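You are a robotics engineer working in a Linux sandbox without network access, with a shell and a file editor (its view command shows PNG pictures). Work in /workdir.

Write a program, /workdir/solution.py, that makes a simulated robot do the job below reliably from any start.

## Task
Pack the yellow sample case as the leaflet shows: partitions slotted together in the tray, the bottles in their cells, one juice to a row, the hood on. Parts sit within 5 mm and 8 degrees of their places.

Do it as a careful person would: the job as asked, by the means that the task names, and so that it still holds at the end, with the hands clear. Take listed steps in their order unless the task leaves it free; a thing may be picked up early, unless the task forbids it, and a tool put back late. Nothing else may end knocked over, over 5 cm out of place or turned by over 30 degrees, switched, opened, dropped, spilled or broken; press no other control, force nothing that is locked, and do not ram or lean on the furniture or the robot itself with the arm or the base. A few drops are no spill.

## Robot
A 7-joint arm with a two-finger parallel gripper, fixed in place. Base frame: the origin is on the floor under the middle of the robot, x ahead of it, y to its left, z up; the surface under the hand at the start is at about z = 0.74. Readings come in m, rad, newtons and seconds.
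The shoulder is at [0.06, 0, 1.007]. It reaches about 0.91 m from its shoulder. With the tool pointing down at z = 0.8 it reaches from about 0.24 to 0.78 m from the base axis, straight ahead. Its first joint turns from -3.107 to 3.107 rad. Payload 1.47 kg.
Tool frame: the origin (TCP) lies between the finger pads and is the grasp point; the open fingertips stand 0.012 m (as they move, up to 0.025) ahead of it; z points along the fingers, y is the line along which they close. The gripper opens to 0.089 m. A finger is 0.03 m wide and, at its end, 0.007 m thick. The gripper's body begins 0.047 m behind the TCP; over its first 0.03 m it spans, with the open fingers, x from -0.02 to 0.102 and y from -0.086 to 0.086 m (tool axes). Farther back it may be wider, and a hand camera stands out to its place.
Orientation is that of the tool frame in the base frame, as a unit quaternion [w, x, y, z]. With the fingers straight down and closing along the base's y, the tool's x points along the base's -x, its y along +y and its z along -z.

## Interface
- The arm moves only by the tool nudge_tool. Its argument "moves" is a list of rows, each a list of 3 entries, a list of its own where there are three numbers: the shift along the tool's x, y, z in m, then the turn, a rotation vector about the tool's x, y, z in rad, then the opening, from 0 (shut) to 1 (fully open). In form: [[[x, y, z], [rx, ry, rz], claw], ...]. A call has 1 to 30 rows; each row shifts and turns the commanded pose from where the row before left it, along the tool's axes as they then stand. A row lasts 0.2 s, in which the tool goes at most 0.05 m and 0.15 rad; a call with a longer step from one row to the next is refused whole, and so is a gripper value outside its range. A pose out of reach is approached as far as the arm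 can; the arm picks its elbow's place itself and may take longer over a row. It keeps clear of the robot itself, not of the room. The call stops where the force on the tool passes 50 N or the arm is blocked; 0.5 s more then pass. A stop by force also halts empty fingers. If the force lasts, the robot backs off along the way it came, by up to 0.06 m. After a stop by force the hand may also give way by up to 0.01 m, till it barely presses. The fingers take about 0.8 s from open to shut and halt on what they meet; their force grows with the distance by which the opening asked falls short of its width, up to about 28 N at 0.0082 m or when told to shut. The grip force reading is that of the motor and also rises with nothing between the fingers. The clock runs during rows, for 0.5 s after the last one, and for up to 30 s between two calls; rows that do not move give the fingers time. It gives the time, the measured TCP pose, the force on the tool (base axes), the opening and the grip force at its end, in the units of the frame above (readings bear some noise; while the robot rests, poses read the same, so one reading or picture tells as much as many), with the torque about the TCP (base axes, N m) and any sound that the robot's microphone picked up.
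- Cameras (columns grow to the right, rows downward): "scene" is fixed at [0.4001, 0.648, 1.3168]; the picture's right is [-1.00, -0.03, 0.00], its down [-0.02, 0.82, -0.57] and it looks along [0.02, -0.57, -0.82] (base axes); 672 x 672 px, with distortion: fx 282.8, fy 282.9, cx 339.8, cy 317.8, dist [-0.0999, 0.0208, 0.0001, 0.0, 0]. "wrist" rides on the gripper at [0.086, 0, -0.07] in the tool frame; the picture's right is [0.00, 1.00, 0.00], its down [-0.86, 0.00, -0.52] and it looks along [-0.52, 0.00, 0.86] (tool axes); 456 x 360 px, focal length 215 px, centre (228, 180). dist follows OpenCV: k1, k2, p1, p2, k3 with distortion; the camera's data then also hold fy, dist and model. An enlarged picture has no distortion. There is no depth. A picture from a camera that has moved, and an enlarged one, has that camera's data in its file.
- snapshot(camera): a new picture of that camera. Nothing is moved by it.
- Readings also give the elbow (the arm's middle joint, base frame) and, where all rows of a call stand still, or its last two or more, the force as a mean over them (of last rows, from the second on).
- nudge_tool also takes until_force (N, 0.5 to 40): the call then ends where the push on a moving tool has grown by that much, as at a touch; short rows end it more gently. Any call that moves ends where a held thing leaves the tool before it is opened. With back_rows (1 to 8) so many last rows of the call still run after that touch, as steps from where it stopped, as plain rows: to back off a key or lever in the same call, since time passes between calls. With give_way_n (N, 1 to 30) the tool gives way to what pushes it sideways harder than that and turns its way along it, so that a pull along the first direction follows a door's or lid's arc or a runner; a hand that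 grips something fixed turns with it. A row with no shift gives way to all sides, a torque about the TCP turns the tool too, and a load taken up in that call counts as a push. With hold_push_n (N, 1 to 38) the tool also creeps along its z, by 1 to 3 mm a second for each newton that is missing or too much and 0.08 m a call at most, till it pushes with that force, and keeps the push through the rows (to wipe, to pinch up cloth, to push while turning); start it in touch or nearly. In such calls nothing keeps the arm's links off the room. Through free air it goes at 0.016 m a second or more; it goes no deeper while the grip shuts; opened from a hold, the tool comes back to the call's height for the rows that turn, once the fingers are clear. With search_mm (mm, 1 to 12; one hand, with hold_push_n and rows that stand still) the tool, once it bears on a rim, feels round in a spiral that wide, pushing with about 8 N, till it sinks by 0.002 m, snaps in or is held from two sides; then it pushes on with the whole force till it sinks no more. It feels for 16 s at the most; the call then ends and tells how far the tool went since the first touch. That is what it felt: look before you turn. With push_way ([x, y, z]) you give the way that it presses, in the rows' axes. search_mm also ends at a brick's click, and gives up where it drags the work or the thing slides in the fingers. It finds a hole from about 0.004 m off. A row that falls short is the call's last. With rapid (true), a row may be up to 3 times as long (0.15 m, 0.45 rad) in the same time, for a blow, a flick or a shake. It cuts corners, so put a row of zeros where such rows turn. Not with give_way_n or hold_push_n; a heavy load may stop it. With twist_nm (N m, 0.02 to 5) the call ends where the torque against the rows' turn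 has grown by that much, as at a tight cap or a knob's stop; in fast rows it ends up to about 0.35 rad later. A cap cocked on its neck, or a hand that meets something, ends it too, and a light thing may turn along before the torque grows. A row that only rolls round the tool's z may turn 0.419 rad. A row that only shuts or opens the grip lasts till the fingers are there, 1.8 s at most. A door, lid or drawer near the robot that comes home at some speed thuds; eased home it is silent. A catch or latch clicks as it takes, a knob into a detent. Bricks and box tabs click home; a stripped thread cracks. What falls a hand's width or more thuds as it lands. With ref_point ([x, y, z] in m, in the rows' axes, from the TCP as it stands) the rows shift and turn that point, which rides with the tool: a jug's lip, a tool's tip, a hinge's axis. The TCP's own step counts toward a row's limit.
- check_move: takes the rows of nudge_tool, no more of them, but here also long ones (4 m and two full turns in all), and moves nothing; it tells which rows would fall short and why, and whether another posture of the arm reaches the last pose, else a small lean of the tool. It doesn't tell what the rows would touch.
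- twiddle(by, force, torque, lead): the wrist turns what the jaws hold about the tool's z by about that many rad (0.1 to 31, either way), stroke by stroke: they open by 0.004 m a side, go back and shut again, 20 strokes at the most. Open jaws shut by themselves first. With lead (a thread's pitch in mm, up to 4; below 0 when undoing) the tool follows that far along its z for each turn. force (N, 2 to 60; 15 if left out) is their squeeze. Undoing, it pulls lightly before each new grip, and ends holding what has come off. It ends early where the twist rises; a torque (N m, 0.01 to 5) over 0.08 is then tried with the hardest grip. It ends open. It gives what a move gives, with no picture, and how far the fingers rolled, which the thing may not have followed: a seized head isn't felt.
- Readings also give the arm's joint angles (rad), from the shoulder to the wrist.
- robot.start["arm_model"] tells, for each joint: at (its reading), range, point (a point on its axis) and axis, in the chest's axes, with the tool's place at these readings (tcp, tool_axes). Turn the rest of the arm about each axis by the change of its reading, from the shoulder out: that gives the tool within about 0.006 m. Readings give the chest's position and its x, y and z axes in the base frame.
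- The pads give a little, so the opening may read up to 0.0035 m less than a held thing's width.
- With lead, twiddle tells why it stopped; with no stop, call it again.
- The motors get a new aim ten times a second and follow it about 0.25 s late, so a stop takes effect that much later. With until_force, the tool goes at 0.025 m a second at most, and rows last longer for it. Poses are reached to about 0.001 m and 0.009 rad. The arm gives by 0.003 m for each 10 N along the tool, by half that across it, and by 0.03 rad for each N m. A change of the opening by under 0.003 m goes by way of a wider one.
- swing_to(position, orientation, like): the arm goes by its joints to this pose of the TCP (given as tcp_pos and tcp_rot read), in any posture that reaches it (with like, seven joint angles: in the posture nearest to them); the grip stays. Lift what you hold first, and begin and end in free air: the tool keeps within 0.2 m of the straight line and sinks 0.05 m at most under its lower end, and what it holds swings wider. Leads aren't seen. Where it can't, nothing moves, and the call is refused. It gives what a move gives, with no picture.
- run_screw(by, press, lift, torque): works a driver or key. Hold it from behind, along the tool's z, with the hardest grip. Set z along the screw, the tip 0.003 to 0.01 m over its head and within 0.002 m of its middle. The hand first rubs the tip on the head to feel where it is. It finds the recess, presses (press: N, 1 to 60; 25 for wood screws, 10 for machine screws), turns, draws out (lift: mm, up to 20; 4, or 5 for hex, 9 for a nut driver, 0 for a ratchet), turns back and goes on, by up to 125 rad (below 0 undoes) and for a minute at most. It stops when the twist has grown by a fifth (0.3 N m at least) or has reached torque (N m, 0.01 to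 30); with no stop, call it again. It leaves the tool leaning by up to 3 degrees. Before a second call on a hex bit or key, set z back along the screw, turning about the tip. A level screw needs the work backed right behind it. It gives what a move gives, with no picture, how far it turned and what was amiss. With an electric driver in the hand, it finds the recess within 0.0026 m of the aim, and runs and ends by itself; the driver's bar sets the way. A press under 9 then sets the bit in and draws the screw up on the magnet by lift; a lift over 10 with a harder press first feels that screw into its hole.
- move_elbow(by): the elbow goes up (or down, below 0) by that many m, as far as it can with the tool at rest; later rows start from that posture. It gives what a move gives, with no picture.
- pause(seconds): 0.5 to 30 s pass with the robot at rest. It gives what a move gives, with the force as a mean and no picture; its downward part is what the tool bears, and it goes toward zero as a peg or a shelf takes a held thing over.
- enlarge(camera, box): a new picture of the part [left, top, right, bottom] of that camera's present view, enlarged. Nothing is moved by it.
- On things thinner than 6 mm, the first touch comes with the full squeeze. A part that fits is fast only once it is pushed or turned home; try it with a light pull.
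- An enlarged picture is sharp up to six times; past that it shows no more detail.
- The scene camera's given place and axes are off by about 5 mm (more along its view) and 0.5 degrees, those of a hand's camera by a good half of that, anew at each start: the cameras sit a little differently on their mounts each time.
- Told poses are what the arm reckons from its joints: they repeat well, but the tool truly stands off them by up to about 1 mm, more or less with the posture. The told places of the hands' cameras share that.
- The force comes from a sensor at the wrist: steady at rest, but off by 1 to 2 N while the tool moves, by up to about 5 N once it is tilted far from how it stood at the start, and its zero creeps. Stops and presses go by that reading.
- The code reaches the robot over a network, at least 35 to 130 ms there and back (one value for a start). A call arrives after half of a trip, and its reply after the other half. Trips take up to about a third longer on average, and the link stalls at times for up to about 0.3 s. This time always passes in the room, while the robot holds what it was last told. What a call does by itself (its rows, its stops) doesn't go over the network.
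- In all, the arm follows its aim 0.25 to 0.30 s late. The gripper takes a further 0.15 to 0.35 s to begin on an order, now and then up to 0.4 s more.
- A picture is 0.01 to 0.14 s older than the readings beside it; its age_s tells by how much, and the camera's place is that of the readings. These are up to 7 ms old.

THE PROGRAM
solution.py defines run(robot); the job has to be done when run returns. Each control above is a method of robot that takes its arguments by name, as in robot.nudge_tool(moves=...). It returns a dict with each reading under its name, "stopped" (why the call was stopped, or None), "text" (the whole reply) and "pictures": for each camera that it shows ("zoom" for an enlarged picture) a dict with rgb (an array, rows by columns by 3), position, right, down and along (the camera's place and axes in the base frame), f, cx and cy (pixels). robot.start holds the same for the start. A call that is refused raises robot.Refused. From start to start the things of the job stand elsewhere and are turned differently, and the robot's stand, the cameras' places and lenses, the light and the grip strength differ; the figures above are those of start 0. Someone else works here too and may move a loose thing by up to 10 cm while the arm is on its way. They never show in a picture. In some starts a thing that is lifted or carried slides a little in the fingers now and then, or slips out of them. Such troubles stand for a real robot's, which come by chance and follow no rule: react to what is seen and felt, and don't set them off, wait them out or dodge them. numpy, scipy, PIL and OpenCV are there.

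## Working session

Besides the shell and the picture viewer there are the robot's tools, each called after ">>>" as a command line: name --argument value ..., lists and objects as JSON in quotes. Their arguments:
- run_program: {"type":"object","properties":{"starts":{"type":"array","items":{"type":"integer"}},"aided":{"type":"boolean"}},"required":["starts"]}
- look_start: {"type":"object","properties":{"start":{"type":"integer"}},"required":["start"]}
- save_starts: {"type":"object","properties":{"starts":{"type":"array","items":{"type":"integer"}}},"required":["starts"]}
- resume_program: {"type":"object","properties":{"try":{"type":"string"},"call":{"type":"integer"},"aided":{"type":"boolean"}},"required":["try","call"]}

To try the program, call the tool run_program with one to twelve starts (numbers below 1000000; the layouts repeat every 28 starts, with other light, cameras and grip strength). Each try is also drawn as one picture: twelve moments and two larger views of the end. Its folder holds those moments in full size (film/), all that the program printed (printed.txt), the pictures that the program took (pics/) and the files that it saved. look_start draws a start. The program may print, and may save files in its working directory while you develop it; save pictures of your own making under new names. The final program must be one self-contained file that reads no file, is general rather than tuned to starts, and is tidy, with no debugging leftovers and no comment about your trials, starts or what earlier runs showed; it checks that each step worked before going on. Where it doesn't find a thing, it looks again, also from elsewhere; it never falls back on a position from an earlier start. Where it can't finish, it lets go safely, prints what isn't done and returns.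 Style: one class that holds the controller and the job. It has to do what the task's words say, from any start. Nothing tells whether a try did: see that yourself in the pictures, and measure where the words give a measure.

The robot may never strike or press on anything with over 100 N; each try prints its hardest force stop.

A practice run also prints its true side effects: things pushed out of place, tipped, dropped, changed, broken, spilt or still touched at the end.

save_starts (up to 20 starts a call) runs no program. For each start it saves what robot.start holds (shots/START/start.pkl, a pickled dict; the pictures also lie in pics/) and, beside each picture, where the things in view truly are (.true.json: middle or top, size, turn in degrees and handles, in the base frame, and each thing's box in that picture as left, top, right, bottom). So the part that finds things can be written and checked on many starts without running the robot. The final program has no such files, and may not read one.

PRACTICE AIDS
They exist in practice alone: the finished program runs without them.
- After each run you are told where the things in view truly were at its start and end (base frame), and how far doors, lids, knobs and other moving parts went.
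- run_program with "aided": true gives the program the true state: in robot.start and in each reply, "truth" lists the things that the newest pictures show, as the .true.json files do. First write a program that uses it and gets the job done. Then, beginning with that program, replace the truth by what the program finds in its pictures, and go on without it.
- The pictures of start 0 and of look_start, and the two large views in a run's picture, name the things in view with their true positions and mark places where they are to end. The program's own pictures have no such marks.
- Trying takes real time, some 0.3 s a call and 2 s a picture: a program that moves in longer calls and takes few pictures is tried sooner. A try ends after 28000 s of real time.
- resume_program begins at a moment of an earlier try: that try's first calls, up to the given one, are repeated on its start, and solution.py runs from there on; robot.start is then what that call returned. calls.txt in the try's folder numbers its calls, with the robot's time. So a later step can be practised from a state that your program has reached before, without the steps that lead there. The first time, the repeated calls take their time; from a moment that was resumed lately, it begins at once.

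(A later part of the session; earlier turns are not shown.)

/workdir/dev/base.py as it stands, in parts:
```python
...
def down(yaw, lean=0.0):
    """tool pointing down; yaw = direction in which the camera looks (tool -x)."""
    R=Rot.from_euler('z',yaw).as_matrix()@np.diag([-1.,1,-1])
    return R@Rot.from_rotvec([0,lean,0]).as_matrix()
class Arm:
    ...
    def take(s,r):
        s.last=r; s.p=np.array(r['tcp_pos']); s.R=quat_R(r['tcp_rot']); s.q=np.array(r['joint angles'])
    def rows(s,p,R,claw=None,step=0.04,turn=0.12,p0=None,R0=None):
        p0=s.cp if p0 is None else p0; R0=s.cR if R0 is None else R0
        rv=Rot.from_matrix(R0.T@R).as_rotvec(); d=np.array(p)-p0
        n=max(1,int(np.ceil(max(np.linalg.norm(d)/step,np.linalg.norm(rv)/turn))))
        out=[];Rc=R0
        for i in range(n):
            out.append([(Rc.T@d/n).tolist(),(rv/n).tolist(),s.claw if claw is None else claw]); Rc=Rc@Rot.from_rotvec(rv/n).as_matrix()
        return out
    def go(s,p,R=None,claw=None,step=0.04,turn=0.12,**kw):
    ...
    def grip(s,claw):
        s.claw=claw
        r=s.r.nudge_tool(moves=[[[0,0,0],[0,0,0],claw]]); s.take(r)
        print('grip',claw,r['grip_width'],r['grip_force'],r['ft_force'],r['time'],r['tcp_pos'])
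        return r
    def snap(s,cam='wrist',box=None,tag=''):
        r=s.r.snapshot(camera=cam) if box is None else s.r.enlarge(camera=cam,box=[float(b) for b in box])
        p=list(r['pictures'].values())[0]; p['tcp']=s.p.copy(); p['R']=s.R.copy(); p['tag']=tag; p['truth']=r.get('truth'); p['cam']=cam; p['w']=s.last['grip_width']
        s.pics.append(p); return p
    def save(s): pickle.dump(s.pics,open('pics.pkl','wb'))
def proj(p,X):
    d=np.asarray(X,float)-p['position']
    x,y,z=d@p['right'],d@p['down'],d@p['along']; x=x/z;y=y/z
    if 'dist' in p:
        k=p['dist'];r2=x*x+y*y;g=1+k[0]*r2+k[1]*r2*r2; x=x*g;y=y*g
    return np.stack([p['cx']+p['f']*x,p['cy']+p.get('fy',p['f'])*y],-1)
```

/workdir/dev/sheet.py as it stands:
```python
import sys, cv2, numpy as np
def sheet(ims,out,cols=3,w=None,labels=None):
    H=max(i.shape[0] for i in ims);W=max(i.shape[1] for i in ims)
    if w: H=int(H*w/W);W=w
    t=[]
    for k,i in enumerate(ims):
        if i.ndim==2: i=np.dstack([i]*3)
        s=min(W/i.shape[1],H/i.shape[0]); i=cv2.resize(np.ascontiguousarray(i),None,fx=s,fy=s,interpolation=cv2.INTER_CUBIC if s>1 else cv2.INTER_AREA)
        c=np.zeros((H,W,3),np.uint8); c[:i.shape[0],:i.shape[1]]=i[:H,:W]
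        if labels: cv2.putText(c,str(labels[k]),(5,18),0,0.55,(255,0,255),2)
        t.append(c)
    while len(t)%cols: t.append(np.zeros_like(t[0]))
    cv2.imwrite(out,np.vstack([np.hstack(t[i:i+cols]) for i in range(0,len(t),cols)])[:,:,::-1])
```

>>> run_program --starts '[1]'

```text
start 1: the program ran to its end; ended at 32 s after 23 calls; force stops 0; side effects: none; picture: runs/007_start1/film.png
truly, at the start (base frame, m): shelf tray middle [0.353, 0.504, 0.765], turned -52.0 degrees; long partition middle [0.173, 0.758, 0.786], turned -43.0 degrees; short partition middle [0.108, 0.687, 0.786], turned -43.0 degrees; short partition middle [0.14, 0.722, 0.786], turned -43.0 degrees; orange juice bottle middle [0.475, 0.371, 0.796], turned 122.0 degrees; orange juice bottle middle [0.201, 0.486, 0.796], turned 94.0 degrees; orange juice bottle middle [0.106, 0.553, 0.796], turned -49.0 degrees; apple juice bottle middle [0.325, 0.377, 0.796], turned 63.0 degrees; apple juice bottle middle [0.181, 0.569, 0.796], turned 26.0 degrees; apple juice bottle middle [0.309, 0.671, 0.796], turned -132.0 degrees; case hood middle [0.598, 0.271, 0.805], turned -4.0 degrees
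truly, at the end (base frame, m): shelf tray middle [0.353, 0.504, 0.765], turned -52.0 degrees; long partition middle [0.173, 0.758, 0.786], turned -43.0 degrees; short partition middle [0.108, 0.687, 0.786], turned -43.0 degrees; short partition middle [0.14, 0.722, 0.786], turned -43.0 degrees; orange juice bottle middle [0.475, 0.371, 0.796], turned 122.0 degrees; orange juice bottle middle [0.201, 0.486, 0.796], turned 94.0 degrees; orange juice bottle middle [0.106, 0.553, 0.796], turned -49.0 degrees; apple juice bottle middle [0.325, 0.377, 0.796], turned 63.0 degrees; apple juice bottle middle [0.181, 0.569, 0.796], turned 26.0 degrees; apple juice bottle middle [0.309, 0.671, 0.796], turned -132.0 degrees; case hood middle [0.598, 0.271, 0.805], turned -4.0 degrees
truly, parts that move: pump button slides from 0 (shut) to 4 (open) mm: -0 at the start, -0 to -0 on the way, -0 at the end
w is in reach
1.03 every row is in reach
1.06 every row is in reach
1.1 every row is in reach
1.2 would fall short: row 2 (row 2: the arm is stretched; short by 0.05 m and 0.0 rad; no clear posture reaches the last pose from here; it does with the tool turned by [0.506, 0.105, 0.0] rad about the base axes)
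go [0.2786 0.335  0.97  ] err mm [0.5 0.5 0.4] mrad [-2.7  5.   0.3] F [-0.1, 0.0, 0.1] w 0.0888 0.1 t 4.0 q [0.894, -0.227, 0.093, 2.269, 0.024, 1.103, -1.593] 
go [0.411  0.1918 0.97  ] err mm [ 0.4 -0.2 -0.2] mrad [1.  1.7 0.2] F [0.2, 0.1, 0.0] w 0.0888 0.1 t 5.7 q [0.641, -0.232, -0.134, 2.276, -0.033, 1.098, -1.545] 
go [0.6332 0.1773 0.97  ] err mm [ 0.7  0.5 -0.3] mrad [-0.8  5.6  3.8] F [0.1, 0.0, 0.5] w 0.0888 0.0 t 7.5 q [0.463, 0.464, -0.213, 1.422, 0.099, 1.272, -1.634] 
go [0.6332 0.1773 0.97  ] err mm [0.6 0.4 0.3] mrad [-1.8  2.2 -0.8] F [0.0, -0.1, 0.0] w 0.0888 0.0 t 9.9 q [0.361, 0.454, -0.079, 1.428, 0.035, 1.264, -2.637] 
go [0.4421 0.1182 0.97  ] err mm [ 0.5 -0.   0.3] mrad [ 4.1 -1.8  1.5] F [0.0, 0.0, 0.3] w 0.0888 0.0 t 11.6 q [0.349, -0.232, -0.047, 2.276, -0.009, 1.094, -2.925] 
go [0.3466 0.0887 0.97  ] err mm [-0.  -0.3 -0.6] mrad [-2.8 -0.4  1. ] F [0.1, 0.3, 0.3] w 0.0888 0.1 t 14.7 q [0.18, -0.602, 0.105, 2.569, 0.061, 1.171, -1.628] 
go [0.3466 0.0887 0.97  ] err mm [0.3 0.1 0.2] mrad [-2.3  1.7  1. ] F [0.0, 0.0, 0.1] w 0.0888 0.0 t 18.1 q [-0.164, -0.649, 0.394, 2.559, 0.25, 1.206, -0.234] 
go [0.5377 0.1478 0.97  ] err mm [ 0.6  0.2 -0.4] mrad [ 1.2  1.6 -3.4] F [0.0, 0.1, 0.1] w 0.0888 0.1 t 21.5 q [-0.424, 0.14, 0.763, 1.909, -0.105, 1.136, 1.651] 
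go [0.5377 0.1478 0.97  ] err mm [ 0.6 -0.1  0.2] mrad [ 3.7  1.6 -0.2] F [0.0, -0.1, 0.0] w 0.0888 0.1 t 23.9 q [-0.325, 0.126, 0.654, 1.911, -0.08, 1.133, 2.677] 
go [0.4421 0.1182 0.97  ] err mm [ 0.4  0.1 -0.4] mrad [ 3.2 -2.4 -3.4] F [0.0, 0.1, -0.1] w 0.0888 0.0 t 26.3 q [-0.377, -0.291, 0.623, 2.276, 0.19, 1.107, 1.415] 
go [0.4421 0.1182 0.97  ] err mm [ 0.9  0.3 -0.2] mrad [ 2.   0.3 -0.9] F [0.0, 0.3, -0.1] w 0.0888 0.1 t 29.7 q [-0.148, -0.251, 0.415, 2.272, 0.115, 1.101, -0.094] 
time: 31.6
tcp_pos: [0.4499, 0.0495, 1.0505]
tcp_rot: [-0.468, 0.532, -0.475, -0.523]
ft_force: [0.0, -1.1, 1.8]
ft_torque: [-0.29, -0.01, -0.02]
grip_width: 0.0888
grip_force: 0.1
joint angles: [-0.51, 0.209, 0.01, 2.096, 1.119, 1.998, 0.731]
elbow: [0.1581, -0.054, 1.2831]
chest position: [-0.0, -0.0001, 1.0069]
chest axes: [[1.0, -0.0001, 0.0], [0.0001, 1.0, 0.0], [0.0, 0.0, 1.0]]
```

```bash
cd /workdir; head -18 runs/007_start1/printed.txt | cut -c1-200; python3 - <<'E'
import sys; sys.path.insert(0,'dev')
from sheet import *; import pickle
P=pickle.load(open('runs/007_start1/pics.pkl','rb'))
sheet([p['rgb'] for p in P],'pics/a.png',3,w=456)
print([ (p['position'],p['along']) for p in P])
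E
```

```text
go [0.2655 0.315  1.0586] err mm [ 0.  -0.2 -0.5] mrad [-1.3  2.5 -4.1] F [0.1, -0.2, 0.0] w 0.0888 0.0 t 1.6 q [0.899, -0.347, 0.077, 2.126, 0.028, 1.365, -1.595] 
time: 2.5
tcp_pos: [0.2655, 0.3149, 1.0581]
tcp_rot: [-0.001, 0.285, 0.959, -0.001]
ft_force: [0.1, 0.0, -0.1]
ft_torque: [0.0, 0.02, 0.0]
grip_width: 0.0888
grip_force: 0.1
joint angles: [0.899, -0.347, 0.077, 2.128, 0.028, 1.365, -1.599]
elbow: [0.025, -0.037, 1.2999]
out of reach, approached as far as the arm can: row 1
chest position: [-0.0, -0.0001, 1.0069]
chest axes: [[1.0, 0.0, 0.0], [0.0, 1.0, 0.0], [0.0, 0.0, 1.0]]
0.95 every row is in reach
1.0 every row is in reach
1.03 every row is in reach
1.06 every row is in reach
1.1 every row is in reach
[(array([ 0.4584, -0.0214,  0.9654]), array([-0.0971,  0.8572,  0.5057])), (array([ 0.4584, -0.0213,  0.9654]), array([-0.0973,  0.857 ,  0.5061])), (array([0.3993, 0.4987, 1.3165]), array([-0.2093, -0.369 , -0.9056]))]
```

View /workdir/pics/a.png

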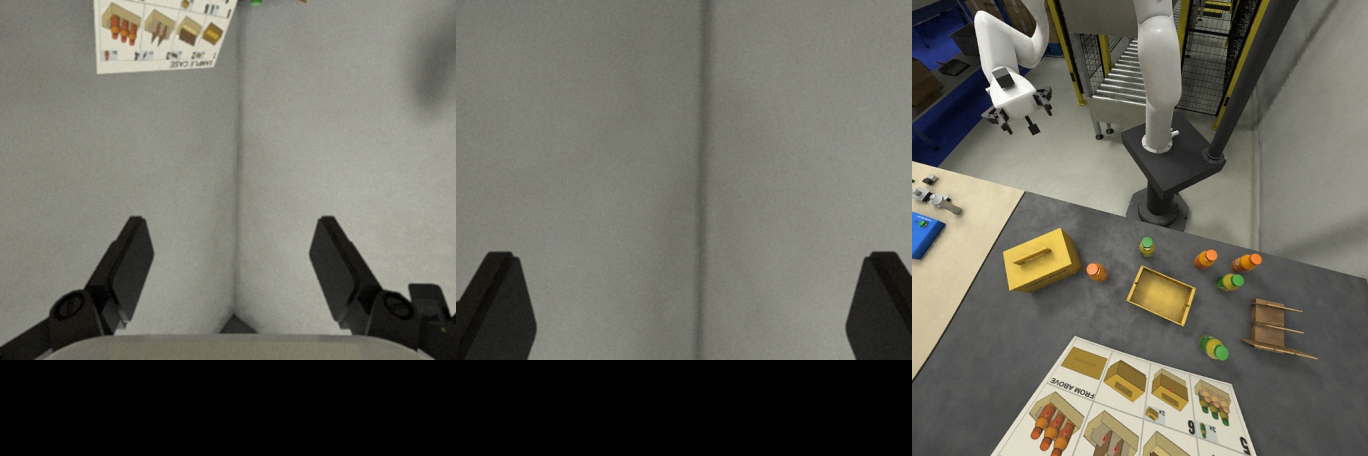

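```bash
cd /workdir; cat > dev/e3.py <<'E'
def run(robot):
    a=Arm(robot); TT=robot.start['truth']; T={t['name']:t for t in TT}
    def azi(p): return np.arctan2(p[1],p[0]-0.06)
    rel=[(0-azi(a.p))%(2*np.pi)-2*np.pi]
    def goto(p,yaw,lean=0):
        r1=(yaw-azi(p))%(2*np.pi)-2*np.pi
        p=np.array(p); z=max(a.cp[2],p[2],0.93)
        if z-a.cp[2]>0.001: a.go([a.cp[0],a.cp[1],z])
        p0=a.cp.copy(); n=int(np.ceil(max(abs(r1-rel[0])/1.5,1)))
        for i in range(1,n+1):
            pp=p0+(np.array([p[0],p[1],z])-p0)*i/n
            a.go(pp,down(azi(pp)+rel[0]+(r1-rel[0])*i/n,lean if i==n else 0))
        rel[0]=r1
        if z-p[2]>0.001: a.go(p)
    def view(c,yaw,dist,lean,tag,zooms=(2,)):
        R=down(yaw,lean); al=R@np.array([-0.52,0,0.854]); cam=np.array(c)-al*dist; p=cam-R@np.array([0.086,0,-0.07])
        goto(p,yaw,lean)
        for z in zooms: a.snap('wrist',[228-228/z,180-180/z,228+228/z,180+180/z],tag)
    c=T['shelf tray']['centre']; y=np.radians(T['shelf tray']['yaw'])
    for k in range(4): view(c,y+k*np.pi/2,0.25,0,'tray',(1,2))
    view(c,y,0.22,0.5,'tray',(1.8,))
    # fine moves
    goto([c[0],c[1],0.9],y)
    def meas():
        p=a.snap('wrist',[200,150,276,210],'fine'); a.pics.pop()
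        return p['position'],np.stack([p['right'],p['down'],p['along']],1)
    P0,C0=meas(); Rt=a.cR.copy(); p0=a.p.copy()
    for d,w in [([0,0,0],[0,0,0]),([.2,0,0],[0,0,0]),([.2,0,0],[0,0,0]),([-.4,0,0],[0,0,0]),([0,.3,0],[0,0,0]),([0,-.3,0],[0,0,0]),([0,1,0],[0,0,0]),([0,-1,0],[0,0,0]),([0,0,0],[0,0,2]),([0,0,0],[0,0,2]),([0,0,0],[0,0,-4]),([0,0,0],[2,0,0]),([0,0,0],[2,0,0]),([0,0,0],[-4,0,0]),([0,0,0],[0,3,0]),([0,0,0],[0,-3,0]),([0,0,5],[0,0,0]),([0,0,5],[0,0,0]),([0,0,20],[0,0,0]),([0,0,-30],[0,0,0])]:
        r=robot.nudge_tool(moves=[[(np.array(d)*1e-3).tolist(),(np.array(w)*1e-3).tolist(),1]]); a.take(r)
        P,C=meas()
        print('fine',d,w,'->',np.round(Rt.T@(a.p-p0)*1e3,1),np.round(Rt.T@Rot.from_matrix(C@C0.T).as_rotvec()*1e3,1),r['ft_force'])
    c=np.mean([t['centre'] for t in TT if 'partition' in t['name']],0); y=np.radians(T['long partition']['yaw'])
    for k,l in ((0,0),(1,0),(1,-.5),(2,0),(3,-.3),(3,0)): view(c,y+k*np.pi/2+0.2*(k==1),0.26,l,'part',(2,))
    c=T['case hood']['centre']; y=np.radians(T['case hood']['yaw'])
    for k in range(3): view(c,y+k*np.pi/2,0.28,0,'hood',(1.6,))
    b=[t for t in TT if 'bottle' in t['name']]
    for t in (b[2],b[5]):
        for yy,l in ((azi(t['centre'])+1.5,0),(azi(t['centre'])+3,0),(azi(t['centre'])+0.4,-0.5)): view(t['centre'],yy,0.24,l,'bottle',(3,))
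    sc=robot.start['pictures']['scene']
    goto([0.3,-0.2,1.0],-2)
    for n in ['shelf tray','short partition','case hood','orange juice bottle']:
        u,v=proj(sc,T[n]['centre']); a.snap('scene',[u-66,v-66,u+66,v+66],n)
    for cl in (1,0.6,0.33,0.15,0):
        a.grip(cl); a.snap('wrist',None,'fingers'); u,v=proj(sc,a.p+[0,0,0.04]); a.snap('scene',[u-56,v-56,u+56,v+56],'fingers')
    a.save()
E
cat dev/base.py dev/e3.py > solution.py
```

```text
(no output)
```

>>> run_program --starts '[3]' --aided true

```text
start 3: the program ran to its end; ended at 148 s after 144 calls; force stops 0; side effects: none; picture: runs/008_start3/film.png
truly, at the start (base frame, m): shelf tray middle [0.458, 0.208, 0.765], turned -179.0 degrees; long partition middle [0.47, 0.419, 0.786], turned -81.0 degrees; short partition middle [0.375, 0.404, 0.786], turned -81.0 degrees; short partition middle [0.423, 0.412, 0.786], turned -81.0 degrees; orange juice bottle middle [0.599, 0.371, 0.796], turned 64.0 degrees; orange juice bottle middle [0.614, 0.173, 0.796], turned -7.0 degrees; orange juice bottle middle [0.492, 0.302, 0.796], turned 94.0 degrees; apple juice bottle middle [0.58, 0.078, 0.796], turned -84.0 degrees; apple juice bottle middle [0.336, 0.093, 0.796], turned -54.0 degrees; apple juice bottle middle [0.486, 0.058, 0.796], turned -79.0 degrees; case hood middle [0.431, -0.138, 0.805], turned 42.0 degrees; leaflet middle [0.8, 0.13, 0.873], turned -105.0 degrees
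truly, at the end (base frame, m): shelf tray middle [0.458, 0.208, 0.765], turned -179.0 degrees; long partition middle [0.47, 0.419, 0.786], turned -81.0 degrees; short partition middle [0.375, 0.404, 0.786], turned -81.0 degrees; short partition middle [0.423, 0.412, 0.786], turned -81.0 degrees; orange juice bottle middle [0.599, 0.371, 0.796], turned 64.0 degrees; orange juice bottle middle [0.614, 0.173, 0.796], turned -7.0 degrees; orange juice bottle middle [0.492, 0.302, 0.796], turned 94.0 degrees; apple juice bottle middle [0.58, 0.078, 0.796], turned -84.0 degrees; apple juice bottle middle [0.336, 0.093, 0.796], turned -54.0 degrees; apple juice bottle middle [0.486, 0.058, 0.796], turned -79.0 degrees; case hood middle [0.431, -0.138, 0.805], turned 42.0 degrees
05, 0.351, -0.12, 1.691, 0.045, 1.103, 0.101] 
go [0.4831 0.2689 0.931 ] err mm [-0.6  0.8  0.2] mrad [0.8 1.8 1.2] F [0.3, 0.4, 0.4] w 0.0887 0.1 t 115.0 q [0.803, 0.143, -0.246, 1.979, 0.044, 1.025, 1.363] 
go [0.4395 0.2184 0.931 ] err mm [-0.9  1.6  1. ] mrad [-1.3  0.4 -1.6] F [0.1, 1.6, -0.2] w 0.0887 0.1 t 118.0 q [0.763, -0.305, -0.293, 2.613, 0.414, 0.421, 2.251] 
go [0.4395 0.2184 0.8958] err mm [-0.1  1.   0.7] mrad [ 0.4  1.4 -1.2] F [0.2, 1.5, 0.2] w 0.0887 0.1 t 118.7 q [0.841, -0.218, -0.349, 2.637, 0.567, 0.319, 2.108] 
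go [0.4395 0.2184 0.931 ] err mm [0.1 0.6 0.3] mrad [-1.3  0.4 -1.6] F [0.4, 1.3, -0.5] w 0.0887 0.1 t 119.6 q [0.75, -0.3, -0.283, 2.611, 0.422, 0.421, 2.243] 
go [0.4885 0.0193 0.931 ] err mm [-0.2  0.   0.4] mrad [ 1.5 -1.4  2. ] F [0.1, 0.1, 0.4] w 0.0887 0.1 t 121.6 q [0.527, -0.108, -0.471, 2.255, -0.056, 0.981, 1.593] 
go [0.5248 0.0578 0.931 ] err mm [ 0.6  0.8 -0.1] mrad [0.  2.  0.3] F [0.2, 0.1, 0.0] w 0.0887 0.1 t 124.8 q [0.555, 0.04, -0.435, 2.105, 0.019, 1.002, 0.115] 
go [0.4629 0.0327 0.931 ] err mm [-0.7  0.7 -0.2] mrad [ 0.4 -2.8 -0.3] F [0.4, 0.2, 0.2] w 0.0887 0.0 t 127.7 q [0.559, -0.201, -0.459, 2.342, -0.105, 0.979, 1.466] 
go [0.4011 0.0076 0.931 ] err mm [-0.3  0.5  0.5] mrad [ 1.1 -4.8 -2.7] F [0.3, 1.2, -0.4] w 0.0887 0.1 t 130.7 q [0.213, -0.74, -0.347, 2.916, 0.11, 0.52, 2.429] 
go [0.4011 0.0076 0.8958] err mm [ 0.1  1.3 -0.4] mrad [-1.4  0.6  1.5] F [-0.1, 1.5, -0.4] w 0.0887 0.0 t 131.6 q [0.269, -0.641, -0.405, 2.965, 0.152, 0.374, 2.365] 
go [0.4011 0.0076 1.    ] err mm [-0.4  0.7  0.1] mrad [-0.4 -1.1 -0.5] F [0.3, 0.8, 0.0] w 0.0887 0.1 t 132.8 q [0.18, -0.833, -0.279, 2.763, 0.091, 0.77, 2.499] 
go [ 0.3674 -0.0616  1.    ] err mm [0.4 0.2 0.2] mrad [ 1.6 -1.2  2.6] F [0.4, 0.5, 0.2] w 0.0887 0.1 t 135.8 q [0.428, -0.651, -0.501, 2.445, -0.305, 1.3, 1.435] 
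go [ 0.3337 -0.1308  1.    ] err mm [0.2 1.  0.1] mrad [ 2.  -0.1  3.8] F [0.5, 0.5, 0.3] w 0.0887 0.0 t 138.6 q [0.627, -0.93, -0.77, 2.44, -0.593, 1.484, 0.253] 
go [ 0.3 -0.2  1. ] err mm [0.  0.3 0.1] mrad [-0.5  4.4  1.7] F [0.2, 0.3, 0.1] w 0.0887 0.0 t 141.4 q [0.777, -1.262, -0.888, 2.367, -0.853, 1.78, -0.955] 
grip 1 0.0887 0.1 [0.4, 0.2, 0.3] 142.4 [0.3, -0.1996, 1.0]
grip 0.6 0.0527 0.0 [0.2, 0.2, 0.0] 144.0 [0.2999, -0.1996, 1.0]
grip 0.33 0.0288 0.1 [0.4, 0.3, 0.1] 145.5 [0.2999, -0.1996, 1.0]
grip 0.15 0.0127 0.0 [0.4, 0.3, 0.2] 146.8 [0.2999, -0.1996, 1.0]
grip 0 0.0 22.4 [0.4, 0.3, -0.1] 148.1 [0.2999, -0.1996, 1.0]
```

```bash
cd /workdir; grep fine runs/008_start3/printed.txt | cut -c1-200; python3 - <<'E'
import sys; sys.path.insert(0,'dev')
from sheet import *; import pickle
P=pickle.load(open('runs/008_start3/pics.pkl','rb'))
print([(i,p['tag']) for i,p in enumerate(P)])
sheet([p['rgb'] for p in P[9:24]],'pics/a.png',5,w=320,labels=range(9,24))
sheet([p['rgb'] for p in P[28::2]]+[p['rgb'] for p in P[29::2]],'pics/b.png',5,w=320)
E
```

```text
fine [0, 0, 0] [0, 0, 0] -> [-0.2 -0.  -0.2] [ 0.5  1.1 -0.2] [0.0, 0.2, -0.1]
fine [0.2, 0, 0] [0, 0, 0] -> [-0.3  0.1  0.8] [ 0.2  0.8 -0.6] [0.0, 0.2, 0.0]
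fine [0.2, 0, 0] [0, 0, 0] -> [-0.3 -0.   0.7] [ 0.4  1.1 -0.7] [0.0, 0.2, 0.0]
fine [-0.4, 0, 0] [0, 0, 0] -> [-0.3 -0.   0.7] [ 0.3  1.  -0.7] [-0.1, 0.1, 0.1]
fine [0, 0.3, 0] [0, 0, 0] -> [-0.3 -0.   0.7] [ 0.3  1.  -0.7] [-0.1, 0.3, 0.0]
fine [0, -0.3, 0] [0, 0, 0] -> [-0.3 -0.   0.7] [ 0.3  1.  -0.7] [0.0, 0.1, -0.1]
fine [0, 1, 0] [0, 0, 0] -> [-0.8  0.4  0.6] [ 0.8  1.2 -0.8] [-0.2, 0.1, -0.1]
fine [0, -1, 0] [0, 0, 0] -> [0.  0.  0.7] [ 0.4  0.9 -0.5] [-0.1, 0.1, -0.2]
fine [0, 0, 0] [0, 0, 2] -> [0.  0.  0.7] [ 0.5  1.1 -0.5] [-0.1, 0.0, 0.0]
fine [0, 0, 0] [0, 0, 2] -> [0.  0.  0.7] [ 0.5  1.1 -0.5] [-0.2, 0.0, 0.0]
fine [0, 0, 0] [0, 0, -4] -> [0.  0.  0.7] [ 0.5  1.1 -0.5] [-0.2, 0.0, -0.1]
fine [0, 0, 0] [2, 0, 0] -> [0.  0.  0.7] [ 0.4  1.1 -0.6] [0.0, 0.1, 0.1]
fine [0, 0, 0] [2, 0, 0] -> [ 0.  -0.1  0.7] [ 7.3 -4.2 -0.3] [0.0, 0.1, 0.1]
fine [0, 0, 0] [-4, 0, 0] -> [-0.4 -0.5  0.7] [ 0.5  1.  -1.1] [-0.1, 0.2, 0.1]
fine [0, 0, 0] [0, 3, 0] -> [-0.3 -0.4  0.7] [ 0.6  0.9 -0.7] [-0.1, 0.2, 0.1]
fine [0, 0, 0] [0, -3, 0] -> [-0.3 -0.4  0.7] [ 0.6  0.9 -0.7] [-0.2, 0.1, 0.1]
fine [0, 0, 5] [0, 0, 0] -> [-0.9 -0.2  5.4] [ 0.3  1.1 -0.3] [-0.1, 0.1, -0.1]
fine [0, 0, 5] [0, 0, 0] -> [-0.9 -0.4 10.6] [-0.2  0.5 -0.5] [0.1, 0.1, 0.3]
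fine [0, 0, 20] [0, 0, 0] -> [-0.2 -0.2 30.3] [ 0.1  0.4 -0.4] [0.2, 0.2, -0.3]
fine [0, 0, -30] [0, 0, 0] -> [-0.8 -0.5  0. ] [ 1.   2.2 -1.3] [0.4, 0.3, 0.2]
[(0, 'tray'), (1, 'tray'), (2, 'tray'), (3, 'tray'), (4, 'tray'), (5, 'tray'), (6, 'tray'), (7, 'tray'), (8, 'tray'), (9, 'part'), (10, 'part'), (11, 'part'), (12, 'part'), (13, 'part'), (14, 'part'), (15, 'hood'), (16, 'hood'), (17, 'hood'), (18, 'bottle'), (19, 'bottle'), (20, 'bottle'), (21, 'bottle'), (22, 'bottle'), (23, 'bottle'), (24, 'shelf tray'), (25, 'short partition'), (26, 'case hood'), (27, 'orange juice bottle'), (28, 'fingers'), (29, 'fingers'), (30, 'fingers'), (31, 'fingers'), (32, 'fingers'), (33, 'fingers'), (34, 'fingers'), (35, 'fingers'), (36, 'fingers'), (37, 'fingers')]
```

View /workdir/pics/a.png

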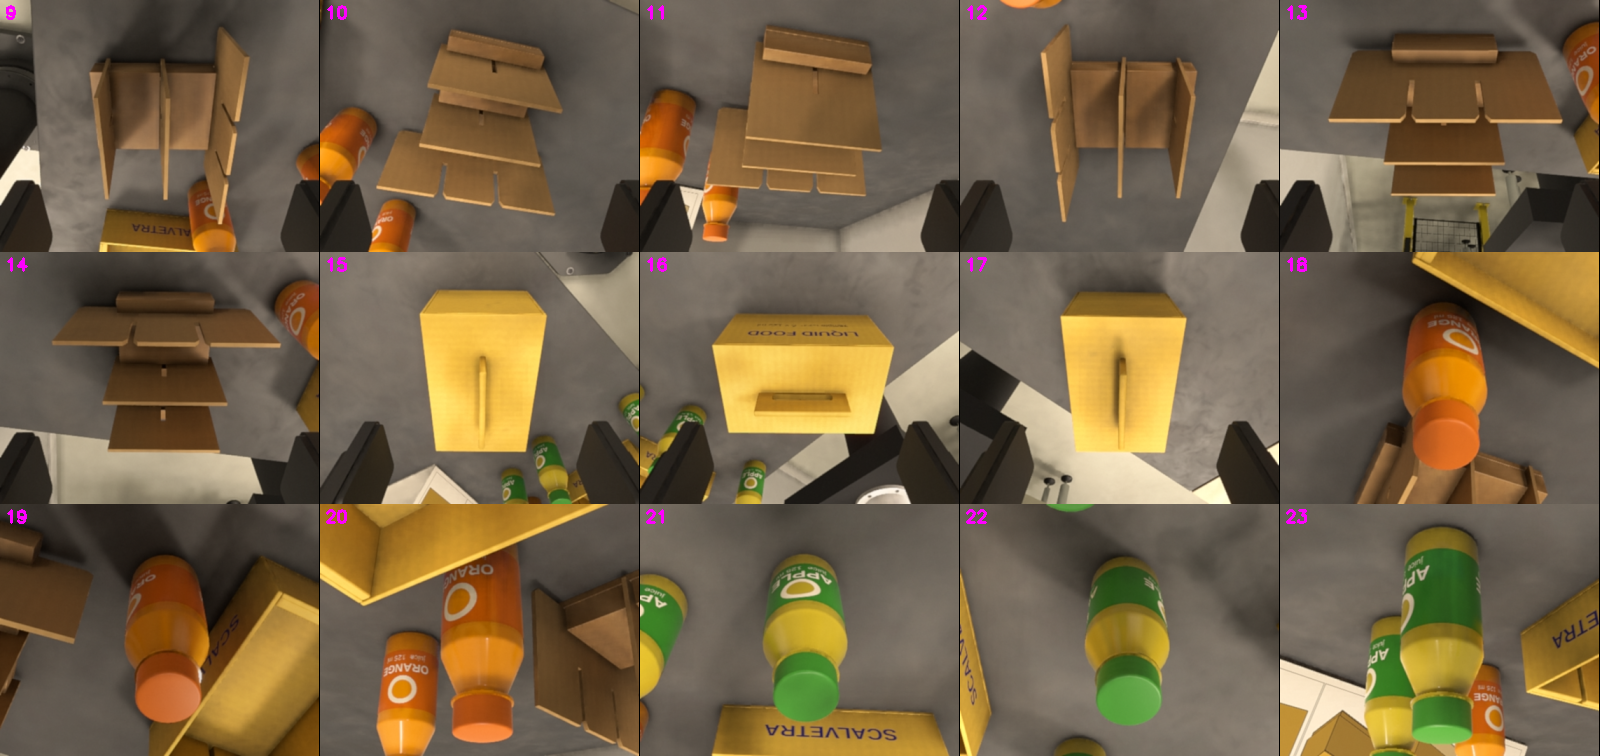

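View /workdir/pics/b.png

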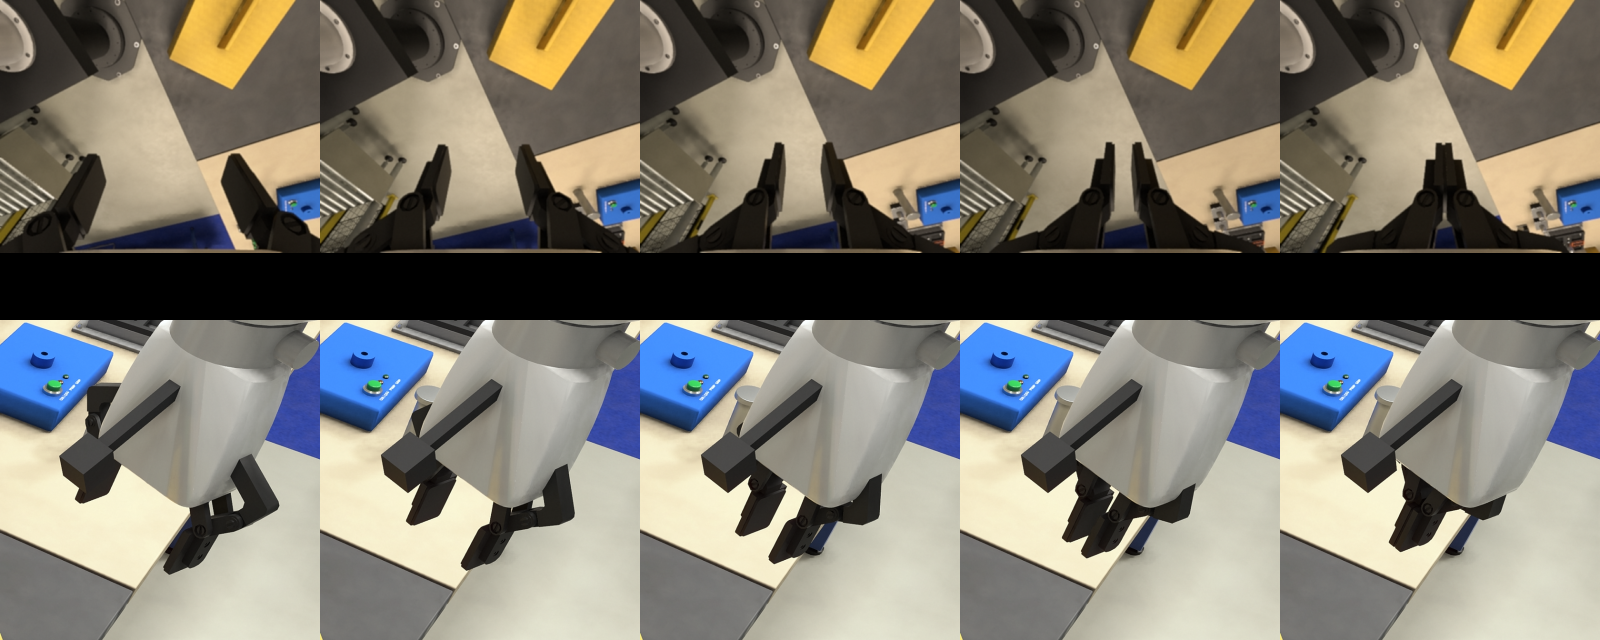

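```bash
cd /workdir; cat > dev/e4.py <<'E'
def run(robot):
    a=Arm(robot)
    a.go([0.45,0.15,1.0],down(-1.2)); a.take(robot.move_elbow(by=0.1)); a.go([0.45,0.15,0.92])
    def meas():
        p=a.snap('wrist',[200,150,276,210],'fine'); a.pics.pop()
        return p['position'],np.stack([p['right'],p['down'],p['along']],1)
    P0,C0=meas(); Rt=a.cR.copy(); p0=a.p.copy(); q0=a.q.copy(); D=np.zeros(3); W=np.zeros(3)
    def st(rows,pic=True,**kw):
        nonlocal D,W
        r=robot.nudge_tool(moves=[[(np.array(d)*1e-3).tolist(),(np.array(w)*1e-3).tolist(),1] for d,w in rows],**kw); a.take(r)
        for d,w in rows: D=D+d; W=W+w
        s=''
        if pic: P,C=meas(); s=np.round(Rt.T@Rot.from_matrix(C@C0.T).as_rotvec()*1e3-W,1)
        print('cmd',np.round(D,1),W,'err',np.round(Rt.T@(a.p-p0)*1e3-D,1),s,'dq',np.round((a.q-q0)*1e3).astype(int),r['time'])
    Z=[0,0,0]
    print('ramp y')
    for i in range(10): st([([0,.3,0],Z)],i%3==0)
    print('ramp rz')
    for i in range(8): st([(Z,[0,0,2])])
    print('ramp rx')
    for i in range(8): st([(Z,[2,0,0])])
    print('away and back')
    for dy in (0,0,.3,.3,.3,-.9): st([([0,0,-10],Z),([0,dy,10],Z)])
    print('turn away and back')
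    for dy in (0,0,.3,.3,.3,-.9): st([(Z,[0,0,30]),([0,dy,0],[0,0,-30])])
    print('slow descent')
    for i in range(6): st([([0,0,1],Z)]*3)
    print('slow descent, guard')
    for i in range(4): st([([0,0,1],Z)]*3,until_force=4)
    print('waiting')
    for i in range(2): st([(Z,Z)]*10)
E
cat dev/base.py dev/e4.py > solution.py
```

```text
(no output)
```

>>> run_program --starts '[3]' --aided true

```text
start 3: the program ran to its end; ended at 58 s after 98 calls; force stops 0; side effects: none; picture: runs/009_start3/film.png
truly, at the start (base frame, m): shelf tray middle [0.458, 0.208, 0.765], turned -179.0 degrees; long partition middle [0.47, 0.419, 0.786], turned -81.0 degrees; short partition middle [0.375, 0.404, 0.786], turned -81.0 degrees; short partition middle [0.423, 0.412, 0.786], turned -81.0 degrees; orange juice bottle middle [0.599, 0.371, 0.796], turned 64.0 degrees; orange juice bottle middle [0.614, 0.173, 0.796], turned -7.0 degrees; orange juice bottle middle [0.492, 0.302, 0.796], turned 94.0 degrees; apple juice bottle middle [0.58, 0.078, 0.796], turned -84.0 degrees; apple juice bottle middle [0.336, 0.093, 0.796], turned -54.0 degrees; apple juice bottle middle [0.486, 0.058, 0.796], turned -79.0 degrees; case hood middle [0.431, -0.138, 0.805], turned 42.0 degrees; leaflet middle [0.8, 0.13, 0.873], turned -105.0 degrees
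truly, at the end (base frame, m): shelf tray middle [0.458, 0.208, 0.765], turned -179.0 degrees; long partition middle [0.47, 0.419, 0.786], turned -81.0 degrees; short partition middle [0.375, 0.404, 0.786], turned -81.0 degrees; short partition middle [0.423, 0.412, 0.786], turned -81.0 degrees; orange juice bottle middle [0.599, 0.371, 0.796], turned 64.0 degrees; orange juice bottle middle [0.614, 0.173, 0.796], turned -7.0 degrees; orange juice bottle middle [0.492, 0.302, 0.796], turned 94.0 degrees; apple juice bottle middle [0.58, 0.078, 0.796], turned -84.0 degrees; apple juice bottle middle [0.336, 0.093, 0.796], turned -54.0 degrees; apple juice bottle middle [0.486, 0.058, 0.796], turned -79.0 degrees; case hood middle [0.431, -0.138, 0.805], turned 42.0 degrees; partition holder middle [0.421, 0.411, 0.752], turned -81.0 degrees; leaflet middle [0.8, 0.13, 0.873], turned -105.0 degrees
  6] 28.1
cmd [0. 3. 0.] [16.  0. 16.] err [ 0.7 -0.5 -0.2] [0.8 2.8 1. ] dq [ -5  21   6 -26  14  23   7] 29.1
cmd [0.  3.3 0. ] [16.  0. 16.] err [ 0.6 -0.4  0.5] [0.9 3.  1.7] dq [ -7  23   7 -26  15  20   6] 30.2
cmd [0.  3.6 0. ] [16.  0. 16.] err [ 0.5 -0.4 -0.5] [1.1 3.1 0.9] dq [ -9  24   9 -30  15  23   6] 31.2
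cmd [0.  3.9 0. ] [16.  0. 16.] err [0.3 0.3 0. ] [1.2 2.9 0.9] dq [-12  28  11 -33  19  21   4] 32.3
cmd [0. 3. 0.] [16.  0. 16.] err [ 0.5 -0.5 -0.1] [1.2 3.3 1. ] dq [-14  23  14 -26  15  21   6] 33.4
turn away and back
cmd [0. 3. 0.] [16.  0. 16.] err [ 0.5 -0.4 -0.3] [0.6 3.5 4.5] dq [-14  21  14 -26  15  21   9] 34.4
cmd [0. 3. 0.] [16.  0. 16.] err [ 0.5 -0.3 -0.2] [0.8 3.3 4.8] dq [-16  23  16 -26  15  21   9] 35.5
cmd [0.  3.3 0. ] [16.  0. 16.] err [ 0.8  0.4 -0.3] [ 0.8  2.7 -0.5] dq [-16  26  16 -30  17  21   4] 36.5
cmd [0.  3.6 0. ] [16.  0. 16.] err [ 0.8  0.1 -0.3] [ 0.6  2.7 -1.5] dq [-17  26  18 -30  17  21   4] 37.5
cmd [0.  3.9 0. ] [16.  0. 16.] err [ 0.7 -0.3 -0.3] [0.7 2.7 1.3] dq [-17  26  18 -30  17  21   6] 38.6
cmd [0. 3. 0.] [16.  0. 16.] err [ 0.7  0.6 -0.3] [ 0.7  2.6 -0.1] dq [-19  26  19 -30  17  21   4] 39.6
slow descent
cmd [0. 3. 3.] [16.  0. 16.] err [ 0.4 -0.1  0.3] [ 1.1  2.7 -0.2] dq [-21  28  19 -23  19  11   2] 40.9
cmd [0. 3. 6.] [16.  0. 16.] err [ 0.4 -0.1  0.2] [ 0.9  2.7 -0.2] dq [-21  33  19 -17  21   2   0] 42.1
cmd [0. 3. 9.] [16.  0. 16.] err [ 0.5  0.4 -0.5] [ 0.7  2.5 -0.1] dq [-21  36  19 -16  22  -5  -1] 43.4
cmd [ 0.  3. 12.] [16.  0. 16.] err [ 0.2  0.5 -0.4] [ 0.8  2.8 -0. ] dq [-21  43  18 -10  24 -14  -3] 44.6
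cmd [ 0.  3. 15.] [16.  0. 16.] err [1.3 0.1 0.2] [ 1.   2.2 -0.5] dq [-21  47  19  -5  26 -24  -1] 45.9
cmd [ 0.  3. 18.] [16.  0. 16.] err [ 1.  -0.  -0.2] [ 1.   2.6 -0.2] dq [-21  50  19  -2  28 -31  -3] 47.2
slow descent, guard
cmd [ 0.  3. 21.] [16.  0. 16.] err [ 1.1 -0.2  0.2] [ 0.7  2.7 -0.1] dq [-23  56  19   5  29 -41  -5] 48.4
cmd [ 0.  3. 24.] [16.  0. 16.] err [ 1.1 -0.2  0.4] [ 1.   2.4 -0.1] dq [-23  63  19   9  33 -52  -7] 49.6
cmd [ 0.  3. 27.] [16.  0. 16.] err [ 1.1 -0.2 -0.5] [ 0.9  2.8 -0.1] dq [-23  66  19  12  33 -59  -8] 50.9
cmd [ 0.  3. 30.] [16.  0. 16.] err [ 1.1  0.1 -0.6] [ 0.9  2.6 -0.4] dq [-24  71  19  16  36 -68 -10] 52.2
waiting
cmd [ 0.  3. 30.] [16.  0. 16.] err [ 1.1  0.1 -0.7] [ 0.8  2.6 -0.5] dq [-24  71  19  16  36 -68 -10] 54.8
cmd [ 0.  3. 30.] [16.  0. 16.] err [ 1.1  0.1 -0.7] [ 0.8  2.6 -0.5] dq [-24  71  19  16  36 -68 -10] 57.5
```

```bash
cd /workdir; head -34 runs/009_start3/printed.txt | cut -c1-170
```

```text
go [0.45 0.15 1.  ] err mm [0.1 0.5 0.4] mrad [-4.4  0.6  3.5] F [-0.1, 0.2, 0.2] w 0.0887 0.1 t 2.6 q [1.485, -0.375, -0.984, 2.136, -0.333, 1.239, -1.297] 
go [0.45 0.15 0.92] err mm [ 0.3 -0.4  0. ] mrad [-1.1 -1.7  1.8] F [0.3, 0.4, 0.4] w 0.0887 0.1 t 5.1 q [0.761, -0.122, -0.386, 2.309, -0.059, 0.949, -1.531] 
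ramp y
cmd [0.  0.3 0. ] [0. 0. 0.] err [ 0.2 -0.5 -0.1] [-2.7  0.2 -0.7] dq [ 0 -4  0  2 -2 -3  2] 5.9
cmd [0.  0.6 0. ] [0. 0. 0.] err [ 0.5  0.3 -0.2]  dq [ 2  0  0 -2  0 -3  0] 6.8
cmd [0.  0.9 0. ] [0. 0. 0.] err [ 0.5 -0.1 -0.1]  dq [ 2  0  0 -2  0 -3  0] 7.6
cmd [0.  1.2 0. ] [0. 0. 0.] err [ 0.5 -0.3 -0.1] [-2.6  0.3 -0.8] dq [ 2  0  0 -2  0 -3  0] 8.3
cmd [0.  1.5 0. ] [0. 0. 0.] err [ 1.   0.2 -0.2]  dq [ 2  3  2 -5  1 -3  0] 9.3
cmd [0.  1.8 0. ] [0. 0. 0.] err [ 0.9 -0.3 -0.1]  dq [ 2  3  0 -5  1 -3  0] 10.1
cmd [0.  2.1 0. ] [0. 0. 0.] err [ 0.9 -0.6 -0.1] [-2.6  0.4 -0.3] dq [ 2  3  0 -5  1 -3  0] 10.9
cmd [0.  2.4 0. ] [0. 0. 0.] err [ 1.   0.2 -0.2]  dq [ 2  7  2 -9  3 -3  0] 11.7
cmd [0.  2.7 0. ] [0. 0. 0.] err [ 1.  -0.2 -0.1]  dq [ 2  7  2 -9  3 -3  0] 12.5
cmd [0. 3. 0.] [0. 0. 0.] err [ 1.  -0.5 -0.1] [-2.5  0.5 -0.5] dq [ 2  7  2 -9  3 -3  0] 13.4
ramp rz
cmd [0. 3. 0.] [0. 0. 2.] err [ 1.  -0.5 -0.1] [-2.5  0.5 -2.5] dq [ 2  7  2 -9  3 -3  0] 14.2
cmd [0. 3. 0.] [0. 0. 4.] err [ 0.2  0.1 -0.3] [-2.8  0.4  4.3] dq [ 0  7  0 -9  3 -3  6] 15.1
cmd [0. 3. 0.] [0. 0. 6.] err [ 0.2  0.1 -0.2] [-2.7  0.2  2.1] dq [ 0  9  0 -9  3 -3  6] 15.9
cmd [0. 3. 0.] [0. 0. 8.] err [ 0.2  0.1 -0.2] [-2.7  0.3  0.1] dq [ 0  9  0 -9  3 -3  6] 16.8
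cmd [0. 3. 0.] [ 0.  0. 10.] err [ 0.2  0.1 -0.2] [-2.7  0.2 -1.9] dq [ 0  9  0 -9  3 -3  6] 17.7
cmd [0. 3. 0.] [ 0.  0. 12.] err [ 0.2  0.1 -0.2] [-2.7  0.3 -3.9] dq [ 0  9  0 -9  3 -3  6] 18.5
cmd [0. 3. 0.] [ 0.  0. 14.] err [ 0.2  0.1 -0.3] [-2.5  0.1  2.7] dq [ 0  9  2 -9  3 -3 14] 19.4
cmd [0. 3. 0.] [ 0.  0. 16.] err [ 0.2  0.1 -0.3] [-2.6  0.1  0.9] dq [ 0  9  2 -9  3 -3 14] 20.2
ramp rx
cmd [0. 3. 0.] [ 2.  0. 16.] err [ 0.2  0.1 -0.3] [-4.5  0.1  0.8] dq [ 0  9  2 -9  3 -3 14] 21.1
cmd [0. 3. 0.] [ 4.  0. 16.] err [ 0.2  0.1 -0.3] [-6.5  0.1  0.8] dq [ 0  9  2 -9  3 -3 14] 21.9
cmd [0. 3. 0.] [ 6.  0. 16.] err [ 0.2  0.1 -0.3] [-8.5  0.2  0.8] dq [ 0  9  2 -9  3 -3 14] 22.8
cmd [0. 3. 0.] [ 8.  0. 16.] err [ 0.1  0.1 -0.1] [0.7 5.7 1.4] dq [  0  17  -1 -21  15  11   6] 23.6
cmd [0. 3. 0.] [10.  0. 16.] err [ 0.1  0.3 -0.3] [-1.5  5.6  0.9] dq [  0  17  -1 -21  15  11   6] 24.5
cmd [0. 3. 0.] [12.  0. 16.] err [ 0.1  0.3 -0.3] [-3.5  5.6  0.9] dq [  0  17  -1 -21  15  11   6] 25.3
cmd [0. 3. 0.] [14.  0. 16.] err [ 0.1  0.3 -0.3] [-5.5  5.6  0.9] dq [  0  17  -1 -21  15  11   6] 26.2
cmd [0. 3. 0.] [16.  0. 16.] err [ 1.3 -0.  -0.1] [1.2 3.2 0.7] dq [  2  23   0 -28  15  21   7] 27.0
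away and back
cmd [0. 3. 0.] [16.  0. 16.] err [ 0.   0.  -0.3] [1.4 3.2 1. ] dq [ -4  23   2 -28  15  23   6] 28.1
cmd [0. 3. 0.] [16.  0. 16.] err [ 0.7 -0.5 -0.2] [0.8 2.8 1. ] dq [ -5  21   6 -26  14  23   7] 29.1
```

```bash
cd /workdir; cat > dev/e5.py <<'E'
def run(robot):
    a=Arm(robot)
    a.go([0.45,0.15,1.0],down(-1.2)); a.take(robot.move_elbow(by=0.1)); a.go([0.45,0.15,0.92])
    log=[]
    def meas():
        p=a.snap('wrist',[200,150,276,210],'fine'); a.pics.pop()
        return np.stack([p['right'],p['down'],p['along']],1)
    def st(d,w,pic,tag):
        p=a.cp+np.array(d)*1e-3; R=Rot.from_rotvec(np.array(w)*1e-3).as_matrix()@a.cR
        r=robot.nudge_tool(moves=a.rows(p,R)); a.take(r); a.cp,a.cR=p,R
        log.append(dict(tag=tag,cp=p,cR=R,p=a.p,R=a.R,q=a.q,C=meas() if pic else None))
    for k in range(3):
        for i in range(22): st(np.eye(3)[k]*0.2,[0,0,0],i==0,'t%d'%k)
    for k in range(3):
        for i in range(14): st([0,0,0],np.eye(3)[k]*2,True,'r%d'%k)
    log.append(robot.start['pictures']['wrist']); 
    pickle.dump(log,open('log.pkl','wb'))
E
cat dev/base.py dev/e5.py > solution.py
```

```text
(no output)
```

>>> run_program --starts '[3]'

```text
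start 3: the program ran to its end; ended at 94 s after 156 calls; force stops 0; side effects: none; picture: runs/010_start3/film.png
truly, at the start (base frame, m): shelf tray middle [0.458, 0.208, 0.765], turned -179.0 degrees; long partition middle [0.47, 0.419, 0.786], turned -81.0 degrees; short partition middle [0.375, 0.404, 0.786], turned -81.0 degrees; short partition middle [0.423, 0.412, 0.786], turned -81.0 degrees; orange juice bottle middle [0.599, 0.371, 0.796], turned 64.0 degrees; orange juice bottle middle [0.614, 0.173, 0.796], turned -7.0 degrees; orange juice bottle middle [0.492, 0.302, 0.796], turned 94.0 degrees; apple juice bottle middle [0.58, 0.078, 0.796], turned -84.0 degrees; apple juice bottle middle [0.336, 0.093, 0.796], turned -54.0 degrees; apple juice bottle middle [0.486, 0.058, 0.796], turned -79.0 degrees; case hood middle [0.431, -0.138, 0.805], turned 42.0 degrees; leaflet middle [0.8, 0.13, 0.873], turned -105.0 degrees
truly, at the end (base frame, m): shelf tray middle [0.458, 0.208, 0.765], turned -179.0 degrees; long partition middle [0.47, 0.419, 0.786], turned -81.0 degrees; short partition middle [0.375, 0.404, 0.786], turned -81.0 degrees; short partition middle [0.423, 0.412, 0.786], turned -81.0 degrees; orange juice bottle middle [0.599, 0.371, 0.796], turned 64.0 degrees; orange juice bottle middle [0.614, 0.173, 0.796], turned -7.0 degrees; orange juice bottle middle [0.492, 0.302, 0.796], turned 94.0 degrees; apple juice bottle middle [0.58, 0.078, 0.796], turned -84.0 degrees; apple juice bottle middle [0.336, 0.093, 0.796], turned -54.0 degrees; apple juice bottle middle [0.486, 0.058, 0.796], turned -79.0 degrees; case hood middle [0.431, -0.138, 0.805], turned 42.0 degrees; partition holder middle [0.421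, 0.411, 0.752], turned -81.0 degrees; leaflet middle [0.8, 0.13, 0.873], turned -105.0 degrees
go [0.45 0.15 1.  ] err mm [ 0.1  0.5 -0.2] mrad [-3.9 -2.2  1.8] F [-0.5, 0.3, 0.2] w 0.0887 0.1 t 2.6 q [1.491, -0.379, -0.988, 2.14, -0.337, 1.237, -1.292] 
go [0.45 0.15 0.92] err mm [ 0.6 -0.2  0.1] mrad [-1.7  1.1  1.8] F [0.4, 0.5, 0.3] w 0.0887 0.1 t 5.1 q [0.775, -0.122, -0.4, 2.306, -0.059, 0.949, -1.529]
```

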